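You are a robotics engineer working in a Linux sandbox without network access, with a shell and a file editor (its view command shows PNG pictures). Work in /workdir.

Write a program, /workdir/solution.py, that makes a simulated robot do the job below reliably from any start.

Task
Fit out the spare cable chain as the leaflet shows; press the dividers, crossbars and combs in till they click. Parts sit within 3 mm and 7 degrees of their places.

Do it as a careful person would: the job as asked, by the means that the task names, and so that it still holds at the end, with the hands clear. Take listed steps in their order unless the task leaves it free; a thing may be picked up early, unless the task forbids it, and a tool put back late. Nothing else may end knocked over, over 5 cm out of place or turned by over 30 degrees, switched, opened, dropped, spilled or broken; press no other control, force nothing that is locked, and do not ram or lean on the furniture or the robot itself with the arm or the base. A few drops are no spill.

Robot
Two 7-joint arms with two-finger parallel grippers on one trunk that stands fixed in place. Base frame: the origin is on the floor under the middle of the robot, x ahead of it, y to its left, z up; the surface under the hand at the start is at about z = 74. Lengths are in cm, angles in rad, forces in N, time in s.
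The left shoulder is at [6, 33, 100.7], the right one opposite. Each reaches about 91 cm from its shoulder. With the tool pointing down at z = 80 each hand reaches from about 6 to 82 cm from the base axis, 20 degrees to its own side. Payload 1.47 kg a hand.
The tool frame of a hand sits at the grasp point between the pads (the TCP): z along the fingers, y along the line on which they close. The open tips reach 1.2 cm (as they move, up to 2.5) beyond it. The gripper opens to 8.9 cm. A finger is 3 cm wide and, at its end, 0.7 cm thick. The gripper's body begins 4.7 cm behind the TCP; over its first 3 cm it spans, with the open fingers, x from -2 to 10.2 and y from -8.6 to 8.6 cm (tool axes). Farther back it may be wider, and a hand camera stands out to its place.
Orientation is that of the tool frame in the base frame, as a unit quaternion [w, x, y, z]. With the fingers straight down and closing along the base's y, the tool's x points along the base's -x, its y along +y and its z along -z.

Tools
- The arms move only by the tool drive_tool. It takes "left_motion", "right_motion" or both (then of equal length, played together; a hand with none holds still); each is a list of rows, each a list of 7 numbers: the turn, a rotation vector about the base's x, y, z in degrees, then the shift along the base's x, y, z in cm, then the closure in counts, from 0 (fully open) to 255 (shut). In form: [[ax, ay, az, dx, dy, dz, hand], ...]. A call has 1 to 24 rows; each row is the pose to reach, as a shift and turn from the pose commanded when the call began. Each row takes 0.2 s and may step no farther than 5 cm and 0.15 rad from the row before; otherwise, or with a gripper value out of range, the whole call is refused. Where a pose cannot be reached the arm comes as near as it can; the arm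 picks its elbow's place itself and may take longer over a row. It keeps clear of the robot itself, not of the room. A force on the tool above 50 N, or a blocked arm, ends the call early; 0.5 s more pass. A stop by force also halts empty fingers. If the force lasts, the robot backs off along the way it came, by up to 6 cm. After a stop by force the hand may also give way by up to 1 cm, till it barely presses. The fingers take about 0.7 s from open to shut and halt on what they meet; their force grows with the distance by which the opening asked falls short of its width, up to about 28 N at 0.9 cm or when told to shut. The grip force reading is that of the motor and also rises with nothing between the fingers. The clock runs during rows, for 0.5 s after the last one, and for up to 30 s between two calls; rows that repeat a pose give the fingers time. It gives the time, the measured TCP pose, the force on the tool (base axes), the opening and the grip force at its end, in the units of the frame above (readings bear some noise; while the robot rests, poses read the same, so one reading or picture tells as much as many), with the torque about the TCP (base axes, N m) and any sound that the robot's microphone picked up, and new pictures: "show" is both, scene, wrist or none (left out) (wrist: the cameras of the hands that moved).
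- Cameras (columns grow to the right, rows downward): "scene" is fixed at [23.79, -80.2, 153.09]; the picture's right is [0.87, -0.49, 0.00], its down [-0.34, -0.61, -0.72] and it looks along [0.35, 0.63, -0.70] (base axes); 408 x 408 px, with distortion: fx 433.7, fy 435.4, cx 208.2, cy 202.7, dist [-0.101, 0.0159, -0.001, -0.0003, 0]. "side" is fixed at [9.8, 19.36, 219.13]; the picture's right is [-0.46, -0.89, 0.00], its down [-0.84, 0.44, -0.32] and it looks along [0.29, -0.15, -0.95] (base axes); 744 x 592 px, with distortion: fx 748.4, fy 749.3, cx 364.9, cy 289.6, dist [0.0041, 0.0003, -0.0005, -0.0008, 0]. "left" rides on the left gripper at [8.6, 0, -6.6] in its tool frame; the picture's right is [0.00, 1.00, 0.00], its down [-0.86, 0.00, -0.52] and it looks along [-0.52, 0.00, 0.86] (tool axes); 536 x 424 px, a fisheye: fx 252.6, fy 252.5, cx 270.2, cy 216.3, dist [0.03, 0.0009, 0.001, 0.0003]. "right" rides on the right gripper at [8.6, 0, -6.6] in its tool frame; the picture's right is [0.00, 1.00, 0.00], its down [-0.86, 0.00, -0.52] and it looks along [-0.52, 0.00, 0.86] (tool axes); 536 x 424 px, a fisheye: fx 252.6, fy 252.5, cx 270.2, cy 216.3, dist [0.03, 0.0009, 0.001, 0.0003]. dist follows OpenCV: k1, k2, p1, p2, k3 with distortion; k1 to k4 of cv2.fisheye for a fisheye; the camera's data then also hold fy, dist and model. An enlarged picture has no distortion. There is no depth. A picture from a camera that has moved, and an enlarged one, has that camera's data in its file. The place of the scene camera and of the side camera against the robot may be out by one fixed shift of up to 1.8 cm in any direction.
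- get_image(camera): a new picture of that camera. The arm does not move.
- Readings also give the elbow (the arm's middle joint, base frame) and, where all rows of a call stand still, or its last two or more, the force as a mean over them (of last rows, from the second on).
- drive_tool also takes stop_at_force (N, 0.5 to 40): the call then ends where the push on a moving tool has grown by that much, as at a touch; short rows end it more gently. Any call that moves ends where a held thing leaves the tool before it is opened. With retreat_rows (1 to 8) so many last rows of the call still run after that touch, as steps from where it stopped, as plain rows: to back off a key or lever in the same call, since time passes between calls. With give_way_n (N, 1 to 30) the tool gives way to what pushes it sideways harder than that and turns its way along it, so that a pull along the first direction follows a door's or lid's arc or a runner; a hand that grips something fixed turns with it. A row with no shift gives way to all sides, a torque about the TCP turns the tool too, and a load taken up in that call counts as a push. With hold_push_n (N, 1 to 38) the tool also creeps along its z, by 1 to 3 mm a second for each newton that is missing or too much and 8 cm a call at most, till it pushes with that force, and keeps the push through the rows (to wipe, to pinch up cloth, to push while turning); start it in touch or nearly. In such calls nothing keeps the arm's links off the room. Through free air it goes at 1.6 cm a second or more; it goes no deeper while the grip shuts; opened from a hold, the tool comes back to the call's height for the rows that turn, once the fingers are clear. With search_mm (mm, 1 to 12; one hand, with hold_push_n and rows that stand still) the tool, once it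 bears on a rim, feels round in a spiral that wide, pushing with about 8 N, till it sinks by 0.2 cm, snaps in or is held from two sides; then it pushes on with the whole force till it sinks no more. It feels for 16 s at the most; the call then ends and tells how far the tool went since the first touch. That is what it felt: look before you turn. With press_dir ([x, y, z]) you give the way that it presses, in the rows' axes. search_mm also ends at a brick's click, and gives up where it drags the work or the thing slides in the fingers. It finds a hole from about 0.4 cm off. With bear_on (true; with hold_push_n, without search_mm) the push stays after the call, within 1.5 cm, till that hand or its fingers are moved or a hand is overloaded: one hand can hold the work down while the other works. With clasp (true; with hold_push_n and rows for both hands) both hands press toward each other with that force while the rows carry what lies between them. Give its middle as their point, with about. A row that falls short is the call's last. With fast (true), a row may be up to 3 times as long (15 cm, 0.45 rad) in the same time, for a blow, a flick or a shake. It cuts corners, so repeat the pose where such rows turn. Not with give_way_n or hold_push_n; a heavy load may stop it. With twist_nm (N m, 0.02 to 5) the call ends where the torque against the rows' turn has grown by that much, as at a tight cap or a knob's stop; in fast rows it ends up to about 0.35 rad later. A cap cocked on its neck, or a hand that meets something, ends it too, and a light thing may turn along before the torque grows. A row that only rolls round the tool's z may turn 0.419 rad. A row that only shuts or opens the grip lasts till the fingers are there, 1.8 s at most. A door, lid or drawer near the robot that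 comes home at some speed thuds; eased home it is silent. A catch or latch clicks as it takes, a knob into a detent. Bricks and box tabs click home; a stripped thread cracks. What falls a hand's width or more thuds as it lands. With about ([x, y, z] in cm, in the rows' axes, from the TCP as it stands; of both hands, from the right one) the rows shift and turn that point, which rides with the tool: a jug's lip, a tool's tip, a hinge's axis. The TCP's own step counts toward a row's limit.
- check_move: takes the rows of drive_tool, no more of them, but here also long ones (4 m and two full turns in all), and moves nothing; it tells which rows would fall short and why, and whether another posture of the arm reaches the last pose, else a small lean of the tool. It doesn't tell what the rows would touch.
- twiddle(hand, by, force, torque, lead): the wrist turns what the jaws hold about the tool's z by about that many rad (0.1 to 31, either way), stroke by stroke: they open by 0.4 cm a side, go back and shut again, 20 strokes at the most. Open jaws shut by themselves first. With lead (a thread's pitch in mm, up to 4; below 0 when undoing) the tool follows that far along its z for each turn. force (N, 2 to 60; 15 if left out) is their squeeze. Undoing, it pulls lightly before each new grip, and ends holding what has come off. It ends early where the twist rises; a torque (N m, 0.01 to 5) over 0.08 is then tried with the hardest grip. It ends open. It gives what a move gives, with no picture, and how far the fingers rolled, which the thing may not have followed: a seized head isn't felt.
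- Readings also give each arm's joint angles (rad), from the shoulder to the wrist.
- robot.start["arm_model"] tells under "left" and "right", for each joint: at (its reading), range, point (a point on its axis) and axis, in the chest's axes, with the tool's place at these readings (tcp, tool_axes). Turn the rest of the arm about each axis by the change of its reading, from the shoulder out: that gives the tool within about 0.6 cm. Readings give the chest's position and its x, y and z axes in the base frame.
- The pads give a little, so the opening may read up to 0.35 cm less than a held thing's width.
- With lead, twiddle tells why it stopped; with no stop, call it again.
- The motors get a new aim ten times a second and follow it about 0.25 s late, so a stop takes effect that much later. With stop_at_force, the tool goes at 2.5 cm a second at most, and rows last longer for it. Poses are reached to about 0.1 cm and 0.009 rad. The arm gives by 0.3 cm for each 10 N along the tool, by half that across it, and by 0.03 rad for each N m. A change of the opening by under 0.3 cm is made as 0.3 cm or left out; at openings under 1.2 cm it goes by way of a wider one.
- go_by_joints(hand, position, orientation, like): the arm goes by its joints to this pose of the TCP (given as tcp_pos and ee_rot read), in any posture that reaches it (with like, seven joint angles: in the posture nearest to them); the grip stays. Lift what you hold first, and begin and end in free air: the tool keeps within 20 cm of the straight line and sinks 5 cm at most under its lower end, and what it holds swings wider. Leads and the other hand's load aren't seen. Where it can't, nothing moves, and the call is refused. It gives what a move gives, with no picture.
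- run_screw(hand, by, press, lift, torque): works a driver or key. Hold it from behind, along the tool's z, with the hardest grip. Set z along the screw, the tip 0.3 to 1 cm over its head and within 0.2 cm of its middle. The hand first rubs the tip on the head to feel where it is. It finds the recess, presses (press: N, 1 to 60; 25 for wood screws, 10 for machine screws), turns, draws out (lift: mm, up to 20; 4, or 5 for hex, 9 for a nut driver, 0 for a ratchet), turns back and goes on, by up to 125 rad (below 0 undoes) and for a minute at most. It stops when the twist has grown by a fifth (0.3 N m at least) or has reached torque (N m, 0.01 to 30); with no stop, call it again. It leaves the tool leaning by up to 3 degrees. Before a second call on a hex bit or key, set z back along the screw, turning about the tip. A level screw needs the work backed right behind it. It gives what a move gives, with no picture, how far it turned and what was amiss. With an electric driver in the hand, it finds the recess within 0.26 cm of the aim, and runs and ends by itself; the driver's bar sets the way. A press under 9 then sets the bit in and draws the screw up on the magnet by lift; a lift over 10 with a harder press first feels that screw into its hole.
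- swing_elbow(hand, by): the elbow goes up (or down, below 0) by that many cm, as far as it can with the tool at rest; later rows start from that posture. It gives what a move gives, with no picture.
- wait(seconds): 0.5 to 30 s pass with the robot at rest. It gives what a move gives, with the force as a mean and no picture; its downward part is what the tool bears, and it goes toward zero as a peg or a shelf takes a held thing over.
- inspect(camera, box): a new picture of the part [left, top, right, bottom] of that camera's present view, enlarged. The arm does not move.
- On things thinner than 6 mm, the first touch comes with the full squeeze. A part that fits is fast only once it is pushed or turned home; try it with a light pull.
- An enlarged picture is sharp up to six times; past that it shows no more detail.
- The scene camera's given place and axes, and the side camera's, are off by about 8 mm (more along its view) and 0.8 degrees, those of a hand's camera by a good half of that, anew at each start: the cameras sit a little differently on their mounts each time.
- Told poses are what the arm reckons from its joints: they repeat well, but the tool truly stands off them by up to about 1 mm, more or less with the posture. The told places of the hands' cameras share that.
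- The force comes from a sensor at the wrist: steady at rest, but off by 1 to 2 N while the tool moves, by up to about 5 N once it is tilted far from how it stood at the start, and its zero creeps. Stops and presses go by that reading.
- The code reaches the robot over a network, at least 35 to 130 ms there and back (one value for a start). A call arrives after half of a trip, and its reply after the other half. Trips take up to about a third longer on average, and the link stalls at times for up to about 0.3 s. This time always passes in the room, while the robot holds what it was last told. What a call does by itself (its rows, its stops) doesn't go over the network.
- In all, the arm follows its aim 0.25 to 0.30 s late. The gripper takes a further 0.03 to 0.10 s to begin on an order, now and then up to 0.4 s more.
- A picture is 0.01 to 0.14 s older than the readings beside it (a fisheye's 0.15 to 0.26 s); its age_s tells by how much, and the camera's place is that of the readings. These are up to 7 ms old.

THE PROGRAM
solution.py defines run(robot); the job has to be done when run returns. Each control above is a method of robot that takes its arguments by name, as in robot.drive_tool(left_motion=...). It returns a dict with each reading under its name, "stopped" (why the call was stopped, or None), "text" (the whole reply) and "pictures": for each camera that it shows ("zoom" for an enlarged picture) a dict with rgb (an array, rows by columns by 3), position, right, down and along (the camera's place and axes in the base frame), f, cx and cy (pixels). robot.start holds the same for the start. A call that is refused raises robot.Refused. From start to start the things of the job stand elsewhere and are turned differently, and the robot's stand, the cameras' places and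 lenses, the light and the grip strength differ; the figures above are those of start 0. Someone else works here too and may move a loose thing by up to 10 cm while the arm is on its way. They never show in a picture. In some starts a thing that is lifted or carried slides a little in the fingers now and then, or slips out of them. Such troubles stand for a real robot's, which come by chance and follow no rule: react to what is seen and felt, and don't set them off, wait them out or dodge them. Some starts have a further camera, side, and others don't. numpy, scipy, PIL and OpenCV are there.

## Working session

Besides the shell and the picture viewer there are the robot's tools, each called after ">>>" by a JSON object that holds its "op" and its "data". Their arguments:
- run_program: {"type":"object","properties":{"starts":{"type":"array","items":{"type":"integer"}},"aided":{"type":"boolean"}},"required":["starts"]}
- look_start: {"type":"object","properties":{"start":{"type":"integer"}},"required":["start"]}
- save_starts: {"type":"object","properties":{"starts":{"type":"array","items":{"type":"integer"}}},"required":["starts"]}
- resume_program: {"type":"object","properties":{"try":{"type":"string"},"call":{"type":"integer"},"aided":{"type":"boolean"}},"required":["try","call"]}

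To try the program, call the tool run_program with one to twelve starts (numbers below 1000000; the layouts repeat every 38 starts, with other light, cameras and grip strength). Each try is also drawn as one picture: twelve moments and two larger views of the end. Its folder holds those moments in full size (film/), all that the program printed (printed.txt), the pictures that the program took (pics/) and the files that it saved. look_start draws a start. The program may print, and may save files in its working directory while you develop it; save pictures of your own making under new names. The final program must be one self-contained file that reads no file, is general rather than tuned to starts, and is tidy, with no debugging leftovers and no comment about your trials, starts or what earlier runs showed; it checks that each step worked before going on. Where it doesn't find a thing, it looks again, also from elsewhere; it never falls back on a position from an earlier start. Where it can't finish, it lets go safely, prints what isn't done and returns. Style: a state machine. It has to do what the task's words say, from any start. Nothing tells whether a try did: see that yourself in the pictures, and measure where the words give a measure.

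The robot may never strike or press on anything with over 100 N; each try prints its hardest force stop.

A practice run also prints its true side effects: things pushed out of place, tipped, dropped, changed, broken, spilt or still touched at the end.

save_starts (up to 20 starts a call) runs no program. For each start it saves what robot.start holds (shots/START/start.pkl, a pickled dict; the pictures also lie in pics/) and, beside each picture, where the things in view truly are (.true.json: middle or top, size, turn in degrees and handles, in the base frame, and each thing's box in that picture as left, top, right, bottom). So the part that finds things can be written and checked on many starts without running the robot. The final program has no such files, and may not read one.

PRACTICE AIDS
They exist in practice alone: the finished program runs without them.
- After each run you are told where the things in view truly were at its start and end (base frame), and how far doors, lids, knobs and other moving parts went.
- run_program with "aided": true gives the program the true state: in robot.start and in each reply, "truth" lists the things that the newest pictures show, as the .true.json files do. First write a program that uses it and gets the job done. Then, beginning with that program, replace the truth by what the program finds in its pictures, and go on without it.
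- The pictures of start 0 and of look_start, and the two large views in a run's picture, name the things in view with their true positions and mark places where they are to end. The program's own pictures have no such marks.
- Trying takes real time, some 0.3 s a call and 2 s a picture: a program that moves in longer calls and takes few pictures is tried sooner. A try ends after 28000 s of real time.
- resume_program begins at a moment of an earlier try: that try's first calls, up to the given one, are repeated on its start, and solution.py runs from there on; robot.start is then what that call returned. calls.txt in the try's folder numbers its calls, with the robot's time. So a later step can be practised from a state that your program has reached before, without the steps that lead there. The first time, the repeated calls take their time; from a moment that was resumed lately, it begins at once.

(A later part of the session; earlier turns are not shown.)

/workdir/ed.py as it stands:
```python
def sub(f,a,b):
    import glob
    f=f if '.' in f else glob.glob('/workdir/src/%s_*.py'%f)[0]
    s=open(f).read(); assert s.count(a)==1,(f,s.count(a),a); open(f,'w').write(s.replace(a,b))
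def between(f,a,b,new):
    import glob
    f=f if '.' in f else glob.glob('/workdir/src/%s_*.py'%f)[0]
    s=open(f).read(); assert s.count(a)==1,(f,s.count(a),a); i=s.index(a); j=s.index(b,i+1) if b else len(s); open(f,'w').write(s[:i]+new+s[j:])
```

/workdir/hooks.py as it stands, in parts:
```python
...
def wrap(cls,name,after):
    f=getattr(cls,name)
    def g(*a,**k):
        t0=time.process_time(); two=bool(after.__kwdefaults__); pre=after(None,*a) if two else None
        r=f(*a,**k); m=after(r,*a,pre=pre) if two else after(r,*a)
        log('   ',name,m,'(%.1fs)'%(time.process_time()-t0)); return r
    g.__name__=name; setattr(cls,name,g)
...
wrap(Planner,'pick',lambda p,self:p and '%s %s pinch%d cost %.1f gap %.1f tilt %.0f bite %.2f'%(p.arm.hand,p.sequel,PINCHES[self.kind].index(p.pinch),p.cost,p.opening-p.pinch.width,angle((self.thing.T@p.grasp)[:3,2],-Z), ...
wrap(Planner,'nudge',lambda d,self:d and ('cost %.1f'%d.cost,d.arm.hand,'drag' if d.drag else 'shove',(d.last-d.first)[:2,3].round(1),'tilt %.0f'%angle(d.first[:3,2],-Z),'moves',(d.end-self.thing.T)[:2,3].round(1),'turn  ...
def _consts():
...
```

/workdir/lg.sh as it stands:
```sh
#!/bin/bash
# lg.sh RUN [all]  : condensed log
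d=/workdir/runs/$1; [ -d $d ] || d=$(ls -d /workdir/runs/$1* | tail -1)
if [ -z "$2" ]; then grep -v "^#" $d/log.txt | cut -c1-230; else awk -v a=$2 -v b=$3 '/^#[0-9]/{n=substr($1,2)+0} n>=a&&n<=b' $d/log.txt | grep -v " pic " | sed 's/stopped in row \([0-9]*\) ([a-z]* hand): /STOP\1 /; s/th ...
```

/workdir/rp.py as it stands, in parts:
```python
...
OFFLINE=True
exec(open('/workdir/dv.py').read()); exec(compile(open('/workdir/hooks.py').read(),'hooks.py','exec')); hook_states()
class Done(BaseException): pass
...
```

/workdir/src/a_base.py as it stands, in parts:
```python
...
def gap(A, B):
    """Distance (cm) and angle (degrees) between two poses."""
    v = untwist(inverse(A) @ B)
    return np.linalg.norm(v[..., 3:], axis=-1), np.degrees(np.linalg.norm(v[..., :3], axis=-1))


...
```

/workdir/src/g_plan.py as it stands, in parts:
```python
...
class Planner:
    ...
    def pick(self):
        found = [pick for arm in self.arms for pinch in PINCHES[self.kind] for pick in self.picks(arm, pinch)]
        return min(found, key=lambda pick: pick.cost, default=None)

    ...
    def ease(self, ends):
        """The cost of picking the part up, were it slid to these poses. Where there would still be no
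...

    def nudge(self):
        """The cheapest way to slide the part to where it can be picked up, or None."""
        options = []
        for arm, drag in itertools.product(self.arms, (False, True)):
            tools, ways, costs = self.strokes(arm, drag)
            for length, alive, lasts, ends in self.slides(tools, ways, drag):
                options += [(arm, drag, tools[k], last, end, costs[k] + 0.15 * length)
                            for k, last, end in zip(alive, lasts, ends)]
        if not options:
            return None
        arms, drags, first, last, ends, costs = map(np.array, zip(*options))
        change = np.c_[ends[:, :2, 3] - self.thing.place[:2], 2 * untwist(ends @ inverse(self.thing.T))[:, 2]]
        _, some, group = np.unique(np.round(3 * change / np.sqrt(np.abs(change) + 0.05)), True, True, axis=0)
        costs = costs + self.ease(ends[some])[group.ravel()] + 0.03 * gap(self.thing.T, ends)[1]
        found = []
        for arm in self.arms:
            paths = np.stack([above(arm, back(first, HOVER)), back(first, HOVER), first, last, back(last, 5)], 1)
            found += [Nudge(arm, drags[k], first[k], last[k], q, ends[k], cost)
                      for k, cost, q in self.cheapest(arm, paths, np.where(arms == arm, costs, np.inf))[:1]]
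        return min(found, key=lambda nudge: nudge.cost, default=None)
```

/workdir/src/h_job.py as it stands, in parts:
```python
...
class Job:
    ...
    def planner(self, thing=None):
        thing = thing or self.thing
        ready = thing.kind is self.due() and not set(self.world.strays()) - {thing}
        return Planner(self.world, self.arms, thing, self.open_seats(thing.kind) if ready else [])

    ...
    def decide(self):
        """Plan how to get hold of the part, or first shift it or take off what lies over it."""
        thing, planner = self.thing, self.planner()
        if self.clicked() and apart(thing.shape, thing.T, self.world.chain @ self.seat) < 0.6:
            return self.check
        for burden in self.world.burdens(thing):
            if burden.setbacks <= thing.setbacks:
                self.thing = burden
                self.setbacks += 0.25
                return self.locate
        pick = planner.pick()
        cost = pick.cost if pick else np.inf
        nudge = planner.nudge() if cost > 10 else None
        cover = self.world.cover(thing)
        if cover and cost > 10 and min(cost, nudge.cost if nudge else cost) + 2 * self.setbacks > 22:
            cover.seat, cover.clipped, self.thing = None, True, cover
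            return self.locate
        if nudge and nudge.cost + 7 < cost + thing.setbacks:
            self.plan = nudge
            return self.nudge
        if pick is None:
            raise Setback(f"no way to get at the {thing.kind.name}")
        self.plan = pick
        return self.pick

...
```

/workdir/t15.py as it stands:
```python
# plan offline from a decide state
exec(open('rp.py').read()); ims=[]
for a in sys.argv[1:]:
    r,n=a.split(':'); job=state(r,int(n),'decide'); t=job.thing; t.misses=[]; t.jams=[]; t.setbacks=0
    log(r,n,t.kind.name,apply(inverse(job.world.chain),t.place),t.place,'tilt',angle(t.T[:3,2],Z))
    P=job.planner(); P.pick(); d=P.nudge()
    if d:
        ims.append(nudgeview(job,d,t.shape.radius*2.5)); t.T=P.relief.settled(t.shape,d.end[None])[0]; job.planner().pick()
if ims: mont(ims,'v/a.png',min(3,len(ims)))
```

```bash
cd /workdir && cat o1.txt | tail -4; ./lg.sh 046_start115 440 560 | cut -c1-210
```

```text
divider 2 ['set1 0.8', 'set1 0.9', 'set1 0.9', 'set1 0.8', 'set1 0.9']
divider 3 ['pass0 4.0', 'pass0 4.0', 'pass0 4.0', 'pass0 4.0', 'pass0 4.0']
shelf 0 ['pass0 6.8', 'pass0 7.0', 'pass0 6.8', 'pass0 7.1', 'pass0 4.1']
shelf 1 ['pass2 4.5', 'pass2 4.5', 'pass2 4.5', 'pass2 4.5', 'pass2 4.5']
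    see 0.73 n214 d[ 0.04 -0.03 -0.02] r[ 0.7  0.1 -0.3] hold [-2.37  0.01  2.12]  (0.2s)
== hand_over divider call 441 cpu 100 setbacks 0
#442 628 go_by r 0  [43.9, -3.17, 91.86] F [0.1, -0.9, 0.7] w 2.6 28.2 
    see 0.84 n212 d[ 0.03 -0.01 -0.  ] r[ 0.4 -0.5 -0. ] hold [-2.37  0.03  2.14]  (0.2s)
#445 631 drive l 2  [36.01, 40.0, 100.01] F [0.0, 0.0, 0.1] w 1.4 0.0 
#446 632 go_by l 0  [46.28, 14.54, 98.22] F [-0.8, 1.0, 1.6] w 1.4 0.0 
#447 634 drive l 3  [45.78, 5.17, 96.94] F [-1.1, 0.7, 1.4] w 1.4 0.0 
#450 636 drive l 1  [45.35, 3.62, 95.7] F [-0.7, 0.9, 1.6] w 1.4 0.0 
#451 638 drive l 11 {sf: 5} [44.58, 1.55, 93.72] F [-0.8, 0.9, 1.5] w 1.4 0.1 
#452 640 drive l 2  [44.61, 1.56, 93.71] F [-0.7, 1.0, 1.5] w 0.39 25.6 
#453 641 drive r 2  [43.91, -3.19, 91.75] F [0.1, -0.8, 0.6] w 3.64 0.1 
#454 642 drive r 2  [45.35, -7.39, 95.93] F [0.1, -0.7, 0.4] w 3.64 0.1 
#455 643 drive r 3  [45.35, -15.38, 95.82] F [-0.1, -0.9, 0.7] w 3.64 0.1 
#456 646 go_by r 0  [35.99, -39.98, 99.97] F [0.3, -0.6, -0.1] w 3.64 0.1 
== measure divider call 456 cpu 101 setbacks 0
    see 0.70 n117 d[ 0.2  -0.    0.07] r[ 0.4 -0.2  0.1] hold [ 0.2  -0.    2.44]  (0.1s)
== carry divider call 458 cpu 101 setbacks 0
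#459 650 go_by l 0  [54.72, -0.93, 88.97] F [0.1, 0.0, 0.3] w 0.39 26.2 
== align divider call 459 cpu 101 setbacks 0
#460 651 drive l 1  [54.72, -0.95, 86.82] F [0.1, -0.1, 0.4] w 0.39 25.7 
    refit_chain True 0.83 n336 moved [-0.   -0.01 -0.  ] now [56.53  5.04 73.99] r[-0.   0.   0.1] (0.1s)
    see 0.73 n142 d[0.27 0.02 0.24] r[-0.4 -4.9 -0.2] hold [0.27 0.02 2.61]  (0.1s)
#464 653 drive l 2  [54.74, -0.66, 82.47] F [-0.3, 0.0, 0.2] w 0.39 26.1 
    refit_chain True 0.82 n323 moved [ 0.02  0.01 -0.01] now [56.55  5.04 73.98] r[-0.   0.   0.1] (0.1s)
== insert divider call 466 cpu 101 setbacks 0
#467 656 drive l 1  [54.74, -0.66, 80.33] F [0.0, 0.1, 0.3] w 0.39 25.3 
#468 658 drive l 11 {sf: 5} [54.74, -0.65, 79.67] F [0.0, 0.2, 0.7] w 0.39 25.3 STOP10 force
== press divider call 468 cpu 101 setbacks 0
#469 659 drive l 1  [54.72, -0.63, 79.67] F [1.6, -1.6, 3.9] w 0.39 26.1 
#470 660 drive l 1  [54.71, -0.61, 79.66] F [4.0, -1.6, 9.4] w 0.39 25.8 
#471 661 drive l 1  [54.69, -0.6, 79.66] F [3.7, -2.5, 14.4] w 0.39 26.4 
#472 662 drive l 1  [54.74, -0.56, 79.67] F [3.7, -3.7, 19.3] w 0.39 26.1 
#473 662 drive l 1  [54.73, -0.54, 79.66] F [3.8, -2.2, 23.1] w 0.39 26.1 
#474 663 drive l 1  [54.73, -0.49, 79.57] F [5.5, -2.1, 25.0] w 0.39 26.5 
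#475 664 drive l 1  [54.7, -0.24, 79.29] F [4.9, -1.3, 27.3] w 0.39 26.7 
#476 665 drive l 1  [54.71, -0.19, 79.26] F [0.0, 0.1, 1.1] w 0.39 25.8 
== let_go divider call 476 cpu 101 setbacks 0
#477 666 drive l 2  [54.7, -0.17, 79.27] F [-0.2, -0.1, 0.3] w 1.01 0.0 
#478 667 drive l 3  [54.72, 0.04, 81.77] F [0.0, 0.1, 0.6] w 1.01 0.0 
#479 668 drive l 2  [54.68, -0.03, 86.77] F [-0.3, 0.2, -0.1] w 1.01 0.0 
== check divider call 479 cpu 101 setbacks 0
    verify 0.72 n236 d[-0.04  0.18  0.06] r[-0.1 -0.1 -0.4]  (0.0s)
== push divider call 481 cpu 101 setbacks 0
#482 671 drive l 1  [54.63, 0.07, 89.02] F [0.1, 0.1, 0.0] w 1.01 0.1 
#483 673 go_by l 0  [35.96, 40.04, 99.96] F [-0.1, -0.1, 0.1] w 1.01 0.1 
#484 676 go_by r 0  [54.75, -1.24, 90.4] F [0.4, -0.4, -0.3] w 3.64 0.1 
#485 678 drive r 2  [54.74, -1.24, 90.38] F [0.5, -0.5, -0.2] w 0.0 20.6 
#486 679 drive r 1  [54.74, -1.11, 90.37] F [0.3, -0.5, 0.0] w 0.0 21.3 
    verify 0.66 n251 d[-0.17  0.09  0.  ] r[ 0.1 -0.2  0.3]  (0.0s)
#489 681 drive r 2  [54.61, -1.11, 84.32] F [0.3, -0.5, -0.5] w 0.0 21.2 
#490 682 drive r 1  [54.57, -1.08, 82.22] F [1.1, -0.5, -0.3] w 0.0 20.9 
#491 684 drive r 10 {sf: 5} [54.62, -1.07, 81.6] F [0.2, -0.7, 1.0] w 0.0 20.6 STOP10 force
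#492 685 drive r 1  [54.53, -1.07, 81.59] F [1.2, 0.1, 4.9] w 0.0 21.4 
#493 686 drive r 1  [54.35, -1.12, 81.57] F [1.5, 0.7, 10.1] w 0.0 22.3 
#494 687 drive r 1  [54.2, -1.09, 81.5] F [1.5, 0.7, 14.1] w 0.0 22.1 
#495 688 drive r 1  [54.14, -1.07, 81.47] F [3.4, 1.8, 20.3] w 0.0 21.9 
#496 689 drive r 1  [54.1, -1.07, 81.47] F [3.4, 1.7, 22.9] w 0.0 22.1 
#497 690 drive r 1  [54.04, -1.04, 81.44] F [4.1, 1.4, 27.9] w 0.0 21.8 
#498 690 drive r 1  [54.18, -1.07, 81.58] F [3.1, 0.0, 1.7] w 0.0 21.9 
#499 692 drive r 3  [53.99, -1.09, 88.89] F [0.4, -0.4, 0.2] w 0.0 21.3 
#500 693 drive r 1  [54.24, -1.03, 89.14] F [0.3, -0.5, -0.1] w 0.0 21.0 
!! push: the divider does not click
== recover divider call 500 cpu 102 setbacks 1
== locate divider call 500 cpu 102 setbacks 1
#501 694 go_by r 0  [46.37, -2.54, 93.99] F [0.2, -0.1, -0.3] w 0.0 20.6 
#502 695 drive r 1  [46.37, -2.53, 93.97] F [0.0, -0.2, -0.3] w 0.0 20.9 
#505 698 drive r 3  [52.63, -8.93, 93.97] F [0.4, 0.2, -0.3] w 0.0 20.8 
    refit_chain True 0.78 n654 moved [-0.22 -0.09 -0.  ] now [56.3   4.96 73.97] r[0.  0.  0.3] (0.1s)
    relocate True 0.68 d[-0.18 -0.06  0.2 ] r[   0.2   -0.3 -179.8] at [54.58 -1.22 76.93] tilt 0  (2.0s)
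== decide divider call 507 cpu 104 setbacks 1
    pick right set pinch1 cost 0.8 gap 1.3 tilt 0 bite 2.58 (4.0s)
== pick divider call 507 cpu 108 setbacks 1
#508 706 go_by r 0  [54.54, -1.14, 89.01] F [-0.1, -0.3, -0.3] w 0.0 20.6 
#509 708 drive r 2  [54.53, -1.16, 89.0] F [0.2, -0.5, -0.2] w 1.68 0.0 
#510 709 drive r 1  [54.57, -1.15, 87.93] F [0.4, -0.6, -0.2] w 1.68 0.0 
    verify 0.82 n239 d[ 0.08 -0.07 -0.  ] r[-0.2 -0.1 -0. ]  (0.0s)
#513 711 drive r 2  [54.65, -1.19, 81.95] F [0.2, -0.4, 0.4] w 1.68 0.1 
#514 714 drive r 11 {sf: 5} [54.65, -1.27, 78.89] F [0.5, -0.4, -0.3] w 1.68 0.1 
#515 715 drive r 2  [54.65, -1.27, 78.88] F [0.3, -0.6, 0.1] w 0.39 25.7 
#516 718 drive r 9 {sf: 12} [54.61, -1.3, 82.92] F [0.3, -0.4, -0.3] w 0.39 26.4 
#517 719 drive r 2  [54.62, -1.26, 89.0] F [0.4, -0.7, -0.4] w 0.39 25.8 
== measure divider call 517 cpu 108 setbacks 1
    see 0.64 n64 d[ 0.01 -0.02  0.01] r[ 0.2  0.3 -0.1] hold [ 0.   -0.02  1.98]  (0.2s)
== carry divider call 519 cpu 108 setbacks 1
#520 721 go_by r 0  [54.47, -1.28, 88.98] F [0.5, -0.6, 0.0] w 0.39 26.2 
== align divider call 520 cpu 108 setbacks 1
#521 722 drive r 1  [54.66, -1.15, 86.35] F [0.6, -0.6, -0.5] w 0.39 25.6 
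#522 723 drive r 1  [54.56, -1.3, 86.34] F [0.5, -0.4, 0.0] w 0.39 25.9 
    refit_chain True 0.82 n321 moved [0.06 0.01 0.04] now [56.37  4.97 74.01] r[-0.   0.   0.2] (0.1s)
    see 0.67 n63 d[ 0.   -0.02  0.1 ] r[ 0.2  0.4 -0.1] hold [-0.01 -0.02  2.06]  (0.2s)
#526 725 drive r 2  [54.61, -1.31, 81.95] F [0.1, -0.5, -0.1] w 0.39 25.6 
    refit_chain True 0.77 n323 moved [ 0.05  0.03 -0.  ] now [56.43  5.   74.01] r[-0.   0.   0.1] (0.1s)
== insert divider call 528 cpu 109 setbacks 1
#529 728 drive r 1  [54.66, -1.24, 80.05] F [0.8, -0.4, 0.1] w 0.39 25.4 
#530 728 drive r 1  [54.69, -1.27, 79.65] F [0.3, -0.4, -0.3] w 0.39 25.0 
#531 731 drive r 11 {sf: 5} [54.67, -1.22, 79.23] F [0.2, -0.5, -0.1] w 0.39 25.9 STOP8 force
#532 731 drive r 1  [54.58, -1.31, 79.0] F [3.5, 0.6, 1.2] w 0.39 25.9 
== press divider call 532 cpu 109 setbacks 1
#533 732 drive r 1  [54.61, -1.31, 78.86] F [3.9, 1.8, 2.1] w 0.39 25.9 
#534 733 drive r 1  [54.61, -1.32, 78.85] F [5.8, 3.2, 5.8] w 0.39 25.3 
#535 734 drive r 1  [54.61, -1.33, 78.84] F [5.8, 3.5, 11.0] w 0.39 25.9 
#536 735 drive r 1  [54.61, -1.3, 78.83] F [6.7, 3.4, 15.5] w 0.39 25.5 
#537 736 drive r 1  [54.6, -1.24, 78.74] F [7.1, 5.3, 19.1] w 0.39 25.6  heard: snap
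#538 736 drive r 1  [54.6, -1.23, 78.74] F [0.7, -0.6, -0.1] w 0.39 25.9 
== let_go divider call 538 cpu 109 setbacks 1
#539 738 drive r 2  [54.57, -1.19, 78.76] F [0.4, -0.7, -0.1] w 1.01 0.0 
#540 739 drive r 3  [54.54, -1.22, 81.26] F [0.4, -0.5, -0.3] w 1.01 0.1 
#541 740 drive r 2  [54.57, -1.2, 86.25] F [0.9, -0.9, -0.7] w 1.01 0.1 
== check divider call 541 cpu 109 setbacks 1
    verify 0.79 n235 d[-0.03 -0.14 -0.06] r[-0.2 -0.2  0.2]  (0.0s)
== choose divider call 543 cpu 109 setbacks 0
== locate shelf call 543 cpu 109 setbacks 0
#544 742 drive r 1  [54.63, -1.2, 89.06] F [0.4, -0.6, -0.2] w 1.01 0.0 
#545 745 go_by r 0  [58.03, -22.36, 93.38] F [0.4, -0.2, -0.9] w 1.01 0.1 
#546 746 drive r 1  [58.04, -22.34, 93.36] F [0.2, 0.0, -0.7] w 1.01 0.0 
#549 748 drive r 3  [58.03, -31.32, 93.34] F [0.5, 0.3, -0.5] w 1.01 0.0 
    relocate True 0.85 d[-0.09  0.2   0.  ] r[ -0.    0.  179.9] at [ 64.9  -27.11  76.11] tilt 0  (0.4s)
== decide shelf call 551 cpu 110 setbacks 0
    pick right pass pinch0 cost 4.1 gap 1.3 tilt 0 bite 1.13 (2.5s)
== pick shelf call 551 cpu 112 setbacks 0
#552 754 go_by r 0  [64.89, -27.1, 89.02] F [0.3, -0.6, 0.0] w 1.01 0.0 
#553 755 drive r 2  [64.89, -27.1, 89.03] F [0.2, -0.5, 0.0] w 3.67 0.0 
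#554 756 drive r 1  [64.89, -27.14, 86.59] F [0.2, -0.8, -0.5] w 3.67 0.1 
    verify 0.97 n177 d[-0.01 -0.01 -0.06] r[ 0.1  0.2 -0.1]  (0.0s)
#557 758 drive r 2  [64.88, -27.12, 80.5] F [-0.2, -0.7, -0.6] w 3.67 0.1 
#558 761 drive r 11 {sf: 5} [64.95, -27.12, 77.5] F [0.5, -0.6, 0.7] w 3.67 0.0 
#559 762 drive r 2  [64.9, -27.09, 77.58] F [0.1, -0.1, 2.1] w 2.35 28.1 
#560 765 drive r 8 {sf: 12} [64.85, -27.13, 81.53] F [0.4, -0.7, -0.3] w 2.35 27.9 
```

```bash
cd /workdir && ./lg.sh 046_start118 | grep -v "refit_chain\|== locate\|== decide\|== choose\|see \|== measure\|== carry\|== align\|== let_go\|== press\|== check" | cut -c1-170 | awk 'NR>3' | head -75; ./lg.sh 046_start118 289 300 | cut -c1-170
```

```text
    relocate True 0.77 d[ 0.03 -0.    0.  ] r[ 0.  -0.  -0.5] at [ 72.8  -25.81  74.44] tilt 97  (0.6s)
    pick right pass pinch0 cost 4.1 gap 1.3 tilt 1 bite 0.93 (4.4s)
== pick divider call 80 cpu 16 setbacks 0
    verify 0.82 n225 d[ 0.02 -0.02 -0.  ] r[ 0.1 -0.3  0.1]  (0.0s)
== hand_over divider call 94 cpu 17 setbacks 0
== insert divider call 119 cpu 18 setbacks 0
    verify 0.85 n238 d[-0.    0.02  0.07] r[-0.1  0.2 -0. ]  (0.0s)
    relocate True 0.75 d[ 0.03 -0.04  0.  ] r[-0.   0.1  0.6] at [ 67.13 -34.94  74.98] tilt 75  (0.9s)
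    pick right pass pinch0 cost 4.2 gap 1.3 tilt 0 bite 0.93 (2.6s)
== pick divider call 143 cpu 22 setbacks 0
    verify 0.77 n230 d[-0.05 -0.04  0.01] r[-0.1  0.5  0. ]  (0.0s)
== hand_over divider call 156 cpu 23 setbacks 0
== insert divider call 181 cpu 24 setbacks 0
    verify 0.86 n239 d[-0.01  0.01  0.06] r[0.1 0.1 0. ]  (0.0s)
    relocate True 0.75 d[-0.01 -0.01 -0.01] r[-0.   0.   0.7] at [ 56.19 -37.4   74.46] tilt 97  (0.6s)
    pick right pass pinch0 cost 6.4 gap 0.5 tilt 7 bite 0.63 (4.5s)
== pick divider call 202 cpu 29 setbacks 0
    verify 0.82 n268 d[ 0.03 -0.03 -0.  ] r[-0.1 -0.1  0.1]  (0.0s)
== hand_over divider call 214 cpu 30 setbacks 0
== insert divider call 239 cpu 31 setbacks 0
    verify 0.84 n237 d[0.   0.   0.06] r[-0.3  0.1  0. ]  (0.0s)
    relocate True 0.76 d[-0.01 -0.02  0.1 ] r[-5.5 -0.9 -0.2] at [ 62.91 -19.33  75.45] tilt 74  (0.9s)
    pick right lay pinch3 cost 10.5 gap 1.3 tilt 17 bite 0.50 (1.9s)
    nudge ('cost 2.5', 'right', 'shove', array([-0.5, -0.9]), 'tilt 2', 'moves', array([-0.2, -0.3]), 'turn 1') (4.2s)
== nudge divider call 261 cpu 39 setbacks 0
    verify 0.87 n218 d[ 0.07 -0.06 -0.05] r[-0.4 -0.2 -0. ]  (0.0s)
    relocate True 0.70 d[ 0.13 -0.63 -0.2 ] r[ -93.6 -127.9   58.8] at [ 62.73 -20.38  75.43] tilt 68  (2.3s)
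    relocate True 0.87 d[-0.36 -0.92 -0.01] r[-0. -0. -2.] at [ 62.93 -24.31  76.11] tilt 0  (0.3s)
    pick right lay pinch1 cost 10.1 gap 1.3 tilt 15 bite 0.50 (0.4s)
    nudge ('cost 3.3', 'right', 'shove', array([0.9, 0.5]), 'tilt 1', 'moves', array([0.2, 0.1]), 'turn 0') (5.0s)
== pick shelf call 289 cpu 48 setbacks 0.75
    verify 0.98 n188 d[ 0.04  0.06 -0.05] r[ 0.5  0.  -0. ]  (0.0s)
!! pick: the jaws shut to 6.4 cm on the shelf, not to 5.2
== recover shelf call 298 cpu 48 setbacks 1.75
    relocate True 0.66 d[-0.01 -0.03 -0.05] r[ 11.9 179.5   4.5] at [ 62.93 -24.34  76.07] tilt 177  (0.3s)
    pick right lay pinch1 cost 10.4 gap 1.3 tilt 33 bite 0.63 (0.2s)
    nudge ('cost 3.4', 'right', 'shove', array([-1.2,  1.2]), 'tilt 14', 'moves', array([-0.8,  0.5]), 'turn 1') (4.5s)
== nudge shelf call 307 cpu 53 setbacks 1.75
    verify 0.96 n161 d[-0.05  0.06 -0.06] r[-0.7  0.3  0.1]  (0.0s)
    relocate True 0.88 d[-0.11  0.5  -0.01] r[176.6 -13.9   0.2] at [ 61.87 -23.21  76.12] tilt 0  (0.4s)
    pick right lay pinch1 cost 12.0 gap 1.3 tilt 0 bite 0.24 (0.1s)
    nudge ('cost 3.3', 'right', 'shove', array([0.9, 0.5]), 'tilt 1', 'moves', array([0., 0.]), 'turn 1') (3.2s)
== nudge shelf call 327 cpu 57 setbacks 2.25
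    verify 0.95 n183 d[ 0.08  0.01 -0.06] r[-0.5 -0.  -0.1]  (0.0s)
    relocate True 0.89 d[ 0.3   0.09 -0.01] r[-0.   0.  -0.5] at [ 62.22 -23.11  76.11] tilt 0  (0.3s)
    pick right lay pinch1 cost 12.0 gap 1.3 tilt 0 bite 0.24 (0.1s)
    nudge ('cost 3.3', 'right', 'shove', array([ 0.9, -0.5]), 'tilt 0', 'moves', array([ 0., -0.]), 'turn 2') (2.8s)
== nudge shelf call 348 cpu 61 setbacks 2.75
    verify 0.87 n176 d[ 0.02 -0.    0.06] r[-0.  -0.  -0.1]  (0.0s)
    relocate True 0.90 d[ 0.03 -0.09 -0.08] r[0.  0.  1.1] at [ 62.27 -23.24  76.11] tilt 0  (0.3s)
    pick right lay pinch1 cost 12.0 gap 1.3 tilt 0 bite 0.24 (0.1s)
    nudge ('cost 3.8', 'right', 'shove', array([-0.7,  0.7]), 'tilt 18', 'moves', array([0., 0.]), 'turn 0') (2.9s)
== nudge shelf call 368 cpu 64 setbacks 3.25
    verify 0.97 n196 d[-0.01  0.05 -0.  ] r[ 0.3  0.1 -0.1]  (0.0s)
    relocate True 0.87 d[-0.28  0.35  0.01] r[ 0.  -0.   0.8] at [ 62.   -22.9   76.12] tilt 0  (0.2s)
    pick right lay pinch1 cost 12.0 gap 1.3 tilt 0 bite 0.24 (0.1s)
    nudge ('cost 3.5', 'right', 'shove', array([ 0., -1.]), 'tilt 0', 'moves', array([-0. , -0.1]), 'turn 6') (2.8s)
== nudge shelf call 388 cpu 68 setbacks 3.75
    verify 0.94 n198 d[ 0.03  0.   -0.05] r[ 0.2 -0.1 -0. ]  (0.0s)
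    relocate True 0.91 d[0.05 0.62 0.12] r[ -23.8  119.7 -121.1] at [ 62.01 -22.4   76.25] tilt 90  (0.6s)
    pick right lay pinch1 cost 9.4 gap 1.3 tilt 0 bite 0.93 (0.3s)
== pick shelf call 409 cpu 69 setbacks 4.25
    verify 0.96 n167 d[-0.01  0.   -0.07] r[-0.4  0.1 -0.2]  (0.0s)
== lay shelf call 421 cpu 70 setbacks 4.25
    relocate True 0.82 d[-0.1   1.12 -0.33] r[ 5.9  3.1 12.8] at [ 62.63 -19.26  75.1 ] tilt 73  (1.5s)
    pick right lay pinch0 cost 9.2 gap 1.3 tilt 3 bite 0.63 (2.4s)
== pick divider call 435 cpu 74 setbacks 4.75
    verify 0.88 n224 d[0.03 0.   0.05] r[0.  0.1 0.1]  (0.0s)
== lay divider call 447 cpu 74 setbacks 4.75
    relocate True 0.77 d[ 0.13 -0.07  0.  ] r[ 0.  -0.  -1.2] at [ 34.07 -12.06  74.47] tilt 97  (0.8s)
    pick right pass pinch0 cost 4.2 gap 1.3 tilt 1 bite 0.93 (10.3s)
== pick divider call 461 cpu 86 setbacks 5.25
    verify 0.83 n225 d[-0.05  0.03 -0.06] r[-0.1 -0.1 -0.3]  (0.0s)
== hand_over divider call 473 cpu 87 setbacks 5.25
== insert divider call 499 cpu 88 setbacks 5.25
    relocate True 0.87 d[-0.36 -0.92 -0.01] r[-0. -0. -2.] at [ 62.93 -24.31  76.11] tilt 0  (0.3s)
== decide shelf call 289 cpu 42 setbacks 0.75
    pick right lay pinch1 cost 10.1 gap 1.3 tilt 15 bite 0.50 (0.4s)
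    nudge ('cost 3.3', 'right', 'shove', array([0.9, 0.5]), 'tilt 1', 'moves', array([0.2, 0.1]), 'turn 0') (5.0s)
== pick shelf call 289 cpu 48 setbacks 0.75
#290 367 go_by r 0  [62.79, -26.83, 89.0] F [-0.6, -0.2, 0.5] w 0.0 22.2 
#291 369 drive r 2  [62.77, -26.83, 89.01] F [-0.5, 0.0, 0.5] w 6.51 0.0 
#292 370 drive r 1  [62.8, -26.87, 86.84] F [-0.5, -0.2, 0.8] w 6.51 0.0 
    verify 0.98 n188 d[ 0.04  0.06 -0.05] r[ 0.5  0.  -0. ]  (0.0s)
#295 372 drive r 2  [62.97, -25.31, 81.0] F [-0.4, 0.0, 1.0] w 6.51 0.0 
#296 375 drive r 10 {sf: 5} [62.93, -24.41, 78.01] F [-0.6, -0.1, 0.6] w 6.51 0.1 
#297 376 drive r 2  [62.93, -24.46, 78.02] F [-0.4, -0.6, 0.7] w 6.39 28.3 
#298 378 drive r 2  [62.93, -24.44, 78.02] F [-0.5, -0.1, 0.5] w 6.48 0.1 
!! pick: the jaws shut to 6.4 cm on the shelf, not to 5.2
== recover shelf call 298 cpu 48 setbacks 1.75
#299 380 drive r 4  [62.93, -25.31, 80.93] F [-0.8, 0.1, 0.4] w 6.48 0.1 
#300 381 drive r 3  [62.84, -25.21, 88.97] F [-0.6, -0.1, 0.7] w 6.48 0.0 
== locate shelf call 300 cpu 48 setbacks 1.75
```

```bash
cd /workdir && python - <<'E'
exec(open('ed.py').read())
sub('g','''    def nudge(self):
        """The cheapest way to slide the part to where it can be picked up, or None."""''','''    def nudge(self, present):
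        """The cheapest way to slide the part to where it can be picked up, or None. present is what
        picking it up costs where it lies, and so about what it costs close by."""''')
sub('g','''        costs = costs + self.ease(ends[some])[group.ravel()] + 0.03 * gap(self.thing.T, ends)[1]
''','''        here, *there = self.ease(np.concatenate([[self.thing.T], ends[some]]))
        costs = costs + np.array(there)[group.ravel()] + 0.03 * gap(self.thing.T, ends)[1]
        costs += np.clip(present - here - 3, 0, 15) * np.exp(-(change ** 2).sum(1))
''')
sub('h','''        cost = pick.cost if pick else np.inf
        nudge = planner.nudge() if cost > 10 else None''','''        cost = pick.cost - 4 * (not planner.seats) if pick else np.inf
        nudge = planner.nudge(cost) if cost > 10 else None''')
sub('hooks.py',"wrap(Planner,'nudge',lambda d,self:","wrap(Planner,'nudge',lambda d,self,*a:")
sub('t15.py',"P.pick(); d=P.nudge()","p=P.pick(); d=P.nudge(p.cost if p else np.inf)")
E
./lg.sh 046_start116 | grep -v "refit_chain\|== locate\|== decide\|== choose\|see \|== measure\|== carry\|== align\|== let_go\|== press\|== check\|verify\|== recover" | cut -c1-160 | awk 'NR>3' | head -125
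```

```text
    relocate True 0.82 d[-0.01  0.01 -0.02] r[ 0.1  0.1 -0. ] at [62.54 19.02 75.78] tilt 90  (0.6s)
    pick left lay pinch1 cost 9.5 gap 0.8 tilt 0 bite 0.78 (1.0s)
== pick comb call 81 cpu 26 setbacks 0
== lay comb call 93 cpu 26 setbacks 0
    relocate True 0.75 d[ 0.07 -0.19 -0.11] r[  36.7 -166.1  -55.2] at [58.24  1.43 75.53] tilt 72  (1.1s)
    pick right pass pinch4 cost 12.4 gap 0.5 tilt 29 bite 0.24 (1.4s)
    nudge ('cost 7.5', 'right', 'shove', array([-0.7,  0.7]), 'tilt 4', 'moves', array([-0.1,  0.1]), 'turn 1') (2.0s)
== pick divider call 106 cpu 31 setbacks 0.5
!! pick: the fingers met something on their way to the divider
    relocate True 0.76 d[0.02 0.   0.01] r[ 0.  -0.1 -0. ] at [58.26  1.44 75.55] tilt 72  (1.0s)
    pick right pass pinch4 cost 13.3 gap 0.5 tilt 29 bite 0.24 (0.5s)
    nudge ('cost 7.4', 'left', 'shove', array([-0.7,  0.7]), 'tilt 1', 'moves', array([0., 0.]), 'turn 0') (2.1s)
== pick divider call 125 cpu 35 setbacks 1.5
!! pick: the fingers met something on their way to the divider
    relocate True 0.74 d[-0.04 -0.01  0.01] r[-0.   0.1 -0.1] at [58.22  1.43 75.55] tilt 72  (1.0s)
    pick right lay pinch3 cost 13.8 gap 0.5 tilt 26 bite 0.38 (0.5s)
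    nudge ('cost 7.4', 'left', 'shove', array([-0.9, -0.5]), 'tilt 3', 'moves', array([0., 0.]), 'turn 0') (2.2s)
== nudge divider call 145 cpu 40 setbacks 2.5
    relocate True 0.76 d[-0.05 -0.08 -0.03] r[-0.7  0.8 -1.3] at [58.17  1.35 75.52] tilt 72  (1.1s)
    pick right lay pinch3 cost 14.2 gap 0.5 tilt 18 bite 0.24 (0.6s)
    nudge ('cost 9.9', 'right', 'drag', array([0.8, 0. ]), 'tilt 3', 'moves', array([0.9, 0.1]), 'turn 6') (2.1s)
== pick divider call 164 cpu 44 setbacks 3.0
!! pick: the fingers met something on their way to the divider
== survey divider call 176 cpu 44 setbacks 4.0
    update ('[61.44 14.92 73.99] r[-0.  -0.   0.1]', 16, 'leafl [94.  15.  74.1] 0.69 | divid [ 61.5 -19.2  74. ] 0.78 | comb  [76.4 14.9 74. ] 0.48 | shelf [ 6
    relocate True 0.74 d[-0.04 -0.01 -0.03] r[-0.5 -0.5 -0. ] at [58.14  1.34 75.49] tilt 73  (1.3s)
    pick left lay pinch3 cost 13.9 gap 0.5 tilt 25 bite 0.38 (0.6s)
    nudge ('cost 7.4', 'right', 'shove', array([-1. , -0.3]), 'tilt 3', 'moves', array([-0., -0.]), 'turn 0') (2.1s)
== nudge divider call 234 cpu 50 setbacks 4.0
    relocate True 0.75 d[-0.05 -0.19 -0.02] r[-1.3  0.7 -2.8] at [58.08  1.15 75.47] tilt 74  (1.1s)
    pick left lay pinch3 cost 13.9 gap 0.5 tilt 23 bite 0.38 (0.6s)
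    nudge ('cost 7.3', 'left', 'shove', array([-0.3, -1. ]), 'tilt 0', 'moves', array([0., 0.]), 'turn 0') (2.6s)
== nudge divider call 259 cpu 55 setbacks 4.5
    relocate True 0.73 d[-0.17 -0.43 -0.15] r[-3.2  2.  -4.7] at [57.91  0.71 75.32] tilt 77  (2.4s)
    pick None (0.0s)
    nudge ('cost 7.3', 'right', 'drag', array([3.9, 1. ]), 'tilt 3', 'moves', array([3.8, 0.3]), 'turn 32') (2.0s)
== nudge divider call 278 cpu 60 setbacks 5.0
    relocate True 0.77 d[-0.18 -0.2  -0.05] r[-1.9 -1.7 -0.5] at [58.27  0.56 75.3 ] tilt 79  (0.9s)
    pick None (0.0s)
    nudge ('cost 8.9', 'right', 'drag', array([0.4, 1.4]), 'tilt 0', 'moves', array([0.6, 1.5]), 'turn 6') (2.6s)
== nudge divider call 299 cpu 64 setbacks 5.5
    relocate True 0.74 d[-0.51 -1.42 -0.27] r[  14.9 -175.1  -33.4] at [58.31  0.55 75.3 ] tilt 79  (1.0s)
    pick None (0.0s)
    nudge ('cost 6.9', 'left', 'shove', array([0. , 1.8]), 'tilt 3', 'moves', array([-0.1,  1.4]), 'turn 4') (2.5s)
== nudge divider call 321 cpu 68 setbacks 6.0
    relocate True 0.71 d[-0.2  -0.87 -0.17] r[ 6.5  1.6 -2.5] at [58.02  1.28 75.45] tilt 73  (2.0s)
    pick left lay pinch3 cost 14.5 gap 0.5 tilt 17 bite 0.24 (0.4s)
    nudge ('cost 33.4', 'right', 'shove', array([-0.9, -1.5]), 'tilt 7', 'moves', array([-0.2, -0.8]), 'turn 1') (1.7s)
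== pick divider call 342 cpu 73 setbacks 6.5
!! pick: the jaws shut to 1.0 cm on the divider, not to 4.4
    relocate True 0.74 d[-0.2   0.82 -0.08] r[-17.3   0.   -1. ] at [57.82  2.1  75.37] tilt 90  (1.9s)
    pick left lay pinch3 cost 11.6 gap 0.8 tilt 15 bite 0.63 (1.1s)
    nudge ('cost 4.4', 'left', 'shove', array([-0.7, -0.7]), 'tilt 0', 'moves', array([-0.1, -0. ]), 'turn 0') (2.3s)
== nudge divider call 363 cpu 78 setbacks 7.5
    relocate True 0.55 d[-0.01 -0.11  0.46] r[ 1.6 19.9  1.2] at [57.75  1.97 75.83] tilt 89  (3.3s)
    pick left lay pinch3 cost 11.0 gap 1.3 tilt 5 bite 0.63 (1.4s)
    nudge ('cost 3.5', 'right', 'shove', array([-0.5,  0.9]), 'tilt 18', 'moves', array([-0. ,  0.1]), 'turn 1') (3.1s)
== nudge divider call 384 cpu 87 setbacks 8.0
    relocate True 0.63 d[ 0.05  0.09 -0.26] r[ -1.4 -11.3  -0.8] at [57.76  2.2  75.57] tilt 90  (3.7s)
    pick left lay pinch3 cost 10.7 gap 0.8 tilt 9 bite 0.78 (1.4s)
    nudge ('cost 3.0', 'left', 'shove', array([-0.9,  0.5]), 'tilt 2', 'moves', array([-0.,  0.]), 'turn 1') (2.8s)
== nudge divider call 405 cpu 95 setbacks 8.5
    relocate False 0.63 d[0. 0. 0.] r[0. 0. 0.] at [57.72  2.23 75.57] tilt 90  (3.9s)
    relocate True 0.52 d[ 0.96 -0.12  0.92] r[ -6.3 -98.5  -4.4] at [58.69  2.11 76.49] tilt 90  (3.4s)
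    pick right lay pinch3 cost 9.5 gap 1.3 tilt 0 bite 1.83 (5.0s)
== pick divider call 432 cpu 108 setbacks 9.0
!! pick: the divider does not lie as it did
    relocate True 0.61 d[-0.91  0.05 -1.07] r[ 6.9 95.   6.2] at [57.78  2.16 75.42] tilt 88  (3.2s)
    pick left lay pinch3 cost 10.8 gap 0.8 tilt 5 bite 0.78 (1.1s)
    nudge ('cost 4.0', 'right', 'shove', array([-0.9, -0.5]), 'tilt 26', 'moves', array([-0.,  0.]), 'turn 0') (2.2s)
== nudge divider call 448 cpu 115 setbacks 10.0
    relocate False 0.61 d[0. 0. 0.] r[0. 0. 0.] at [57.77  2.16 75.42] tilt 88  (3.1s)
    relocate True 0.53 d[ 0.04  0.07 -0.03] r[  0.7 177.5   4.2] at [57.82  2.23 75.39] tilt 89  (2.5s)
    pick left lay pinch3 cost 11.3 gap 1.3 tilt 3 bite 0.78 (1.1s)
    nudge ('cost 3.9', 'right', 'shove', array([-1.,  0.]), 'tilt 23', 'moves', array([0., 0.]), 'turn 0') (2.6s)
== nudge divider call 476 cpu 125 setbacks 10.5
    relocate False 0.53 d[0. 0. 0.] r[0. 0. 0.] at [57.82  2.23 75.39] tilt 89  (3.2s)
    relocate True 0.54 d[ 0.68 -0.95  2.01] r[ 67.1 -70.8 -72.2] at [58.5   1.28 77.39] tilt 0  (3.2s)
    pick left set pinch1 cost 6.5 gap 0.5 tilt 0 bite 1.83 (2.7s)
== pick divider call 506 cpu 135 setbacks 11.0
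!! pick: the divider does not lie as it did
    relocate False 0.54 d[0. 0. 0.] r[0. 0. 0.] at [58.5   1.28 77.39] tilt 0  (3.3s)
    relocate True 0.75 d[-0.71  0.92 -1.78] r[-74.3 -74.3 -65.2] at [57.78  2.2  75.61] tilt 97  (2.1s)
    pick right pass pinch4 cost 11.6 gap 1.3 tilt 4 bite 0.32 (1.3s)
    nudge ('cost 5.7', 'right', 'shove', array([  0., -10.]), 'tilt 21', 'moves', array([ 0.2, -9.5]), 'turn 5') (3.2s)
== nudge divider call 524 cpu 145 setbacks 12.0
    relocate True 0.52 d[-0.24  8.93  0.15] r[   1.1 -160.3  -29.4] at [57.74  1.3  75.79] tilt 62  (2.6s)
    relocate False 0.52 d[0. 0. 0.] r[0. 0. 0.] at [57.74  1.3  75.79] tilt 62  (3.0s)
    relocate True 0.74 d[ 0.06  0.01 -0.28] r[ -9.4 -15.8  -5.9] at [57.8   1.32 75.51] tilt 71  (2.5s)
    pick right lay pinch3 cost 17.2 gap 0.5 tilt 19 bite 0.24 (0.4s)
    nudge ('cost 13.3', 'left', 'drag', array([ 3.9, -1. ]), 'tilt 10', 'moves', array([ 3.8, -1.1]), 'turn 8') (2.2s)
== nudge divider call 562 cpu 157 setbacks 12.75
    relocate False 0.74 d[0. 0. 0.] r[0. 0. 0.] at [58.68  1.05 75.51] tilt 71  (4.1s)
    relocate True 0.73 d[-0.89  0.19 -0.05] r[ -4.5 170.6  55.7] at [57.79  1.24 75.46] tilt 73  (2.4s)
    pick right lay pinch3 cost 17.2 gap 0.5 tilt 17 bite 0.24 (0.5s)
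    nudge ('cost 24.5', 'right', 'drag', array([2.4, 0.6]), 'tilt 12', 'moves', array([2.4, 0.6]), 'turn 0') (2.0s)
== pick divider call 587 cpu 166 setbacks 13.25
== lay divider call 601 cpu 167 setbacks 13.25
    relocate True 0.77 d[0.14 0.02 0.  ] r[-0.   0.1 -1.9] at [46.16 10.02 74.47] tilt 97  (0.7s)
    pick right pass pinch0 cost 4.2 gap 1.3 tilt 1 bite 0.93 (8.9s)
== pick divider call 616 cpu 177 setbacks 13.75
== hand_over divider call 629 cpu 178 setbacks 13.75
== insert divider call 654 cpu 179 setbacks 13.75
    relocate True 0.82 d[ 0.02 -0.03 -0.02] r[-0.   0.  -0.1] at [79.87 -7.17 74.46] tilt 97  (0.3s)
    pick None (0.0s)
    nudge ('cost 4.6', 'right', 'shove', array([ 0. , -2.5]), 'tilt 39', 'moves', array([-0.2, -1.8]), 'turn 28') (8.0s)
== nudge divider call 677 cpu 188 setbacks 0
    relocate True 0.81 d[ 0.5  -0.28 -0.01] r[-0.  -0.  36.1] at [80.12 -9.42 74.45] tilt 97  (0.7s)
    pick None (0.0s)
    nudge ('cost 4.7', 'right', 'shove', array([-4.,  0.]), 'tilt 30', 'moves', array([-3.3,  0.3]), 'turn 39') (8.2s)
== nudge divider call 696 cpu 197 setbacks 0.5
    relocate True 0.74 d[-0.91 -1.16  0.01] r[-0. -0. 66.] at [ 75.69 -10.3   74.46] tilt 97  (1.9s)
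    pick right pass pinch0 cost 5.8 gap 1.3 tilt 8 bite 0.78 (2.7s)
== pick divider call 717 cpu 202 setbacks 1.0
== hand_over divider call 730 cpu 203 setbacks 1.0
== insert divider call 758 cpu 204 setbacks 1.0
    relocate True 0.75 d[0.03 0.07 0.02] r[-0. -0.  1.] at [ 81.26 -25.44  74.44] tilt 97  (0.7s)
    pick right pass pinch0 cost 5.1 gap 1.3 tilt 8 bite 0.78 (2.4s)
== pick divider call 781 cpu 208 setbacks 0
== hand_over divider call 794 cpu 209 setbacks 0
== insert divider call 820 cpu 210 setbacks 0
    relocate True 0.75 d[ 0.04  0.03 -0.01] r[0.3 2.7 0.9] at [ 70.05 -26.3   74.98] tilt 111  (0.9s)
    pick right pass pinch0 cost 4.3 gap 1.3 tilt 1 bite 0.93 (6.1s)
== pick divider call 844 cpu 217 setbacks 0
== hand_over divider call 858 cpu 218 setbacks 0
```

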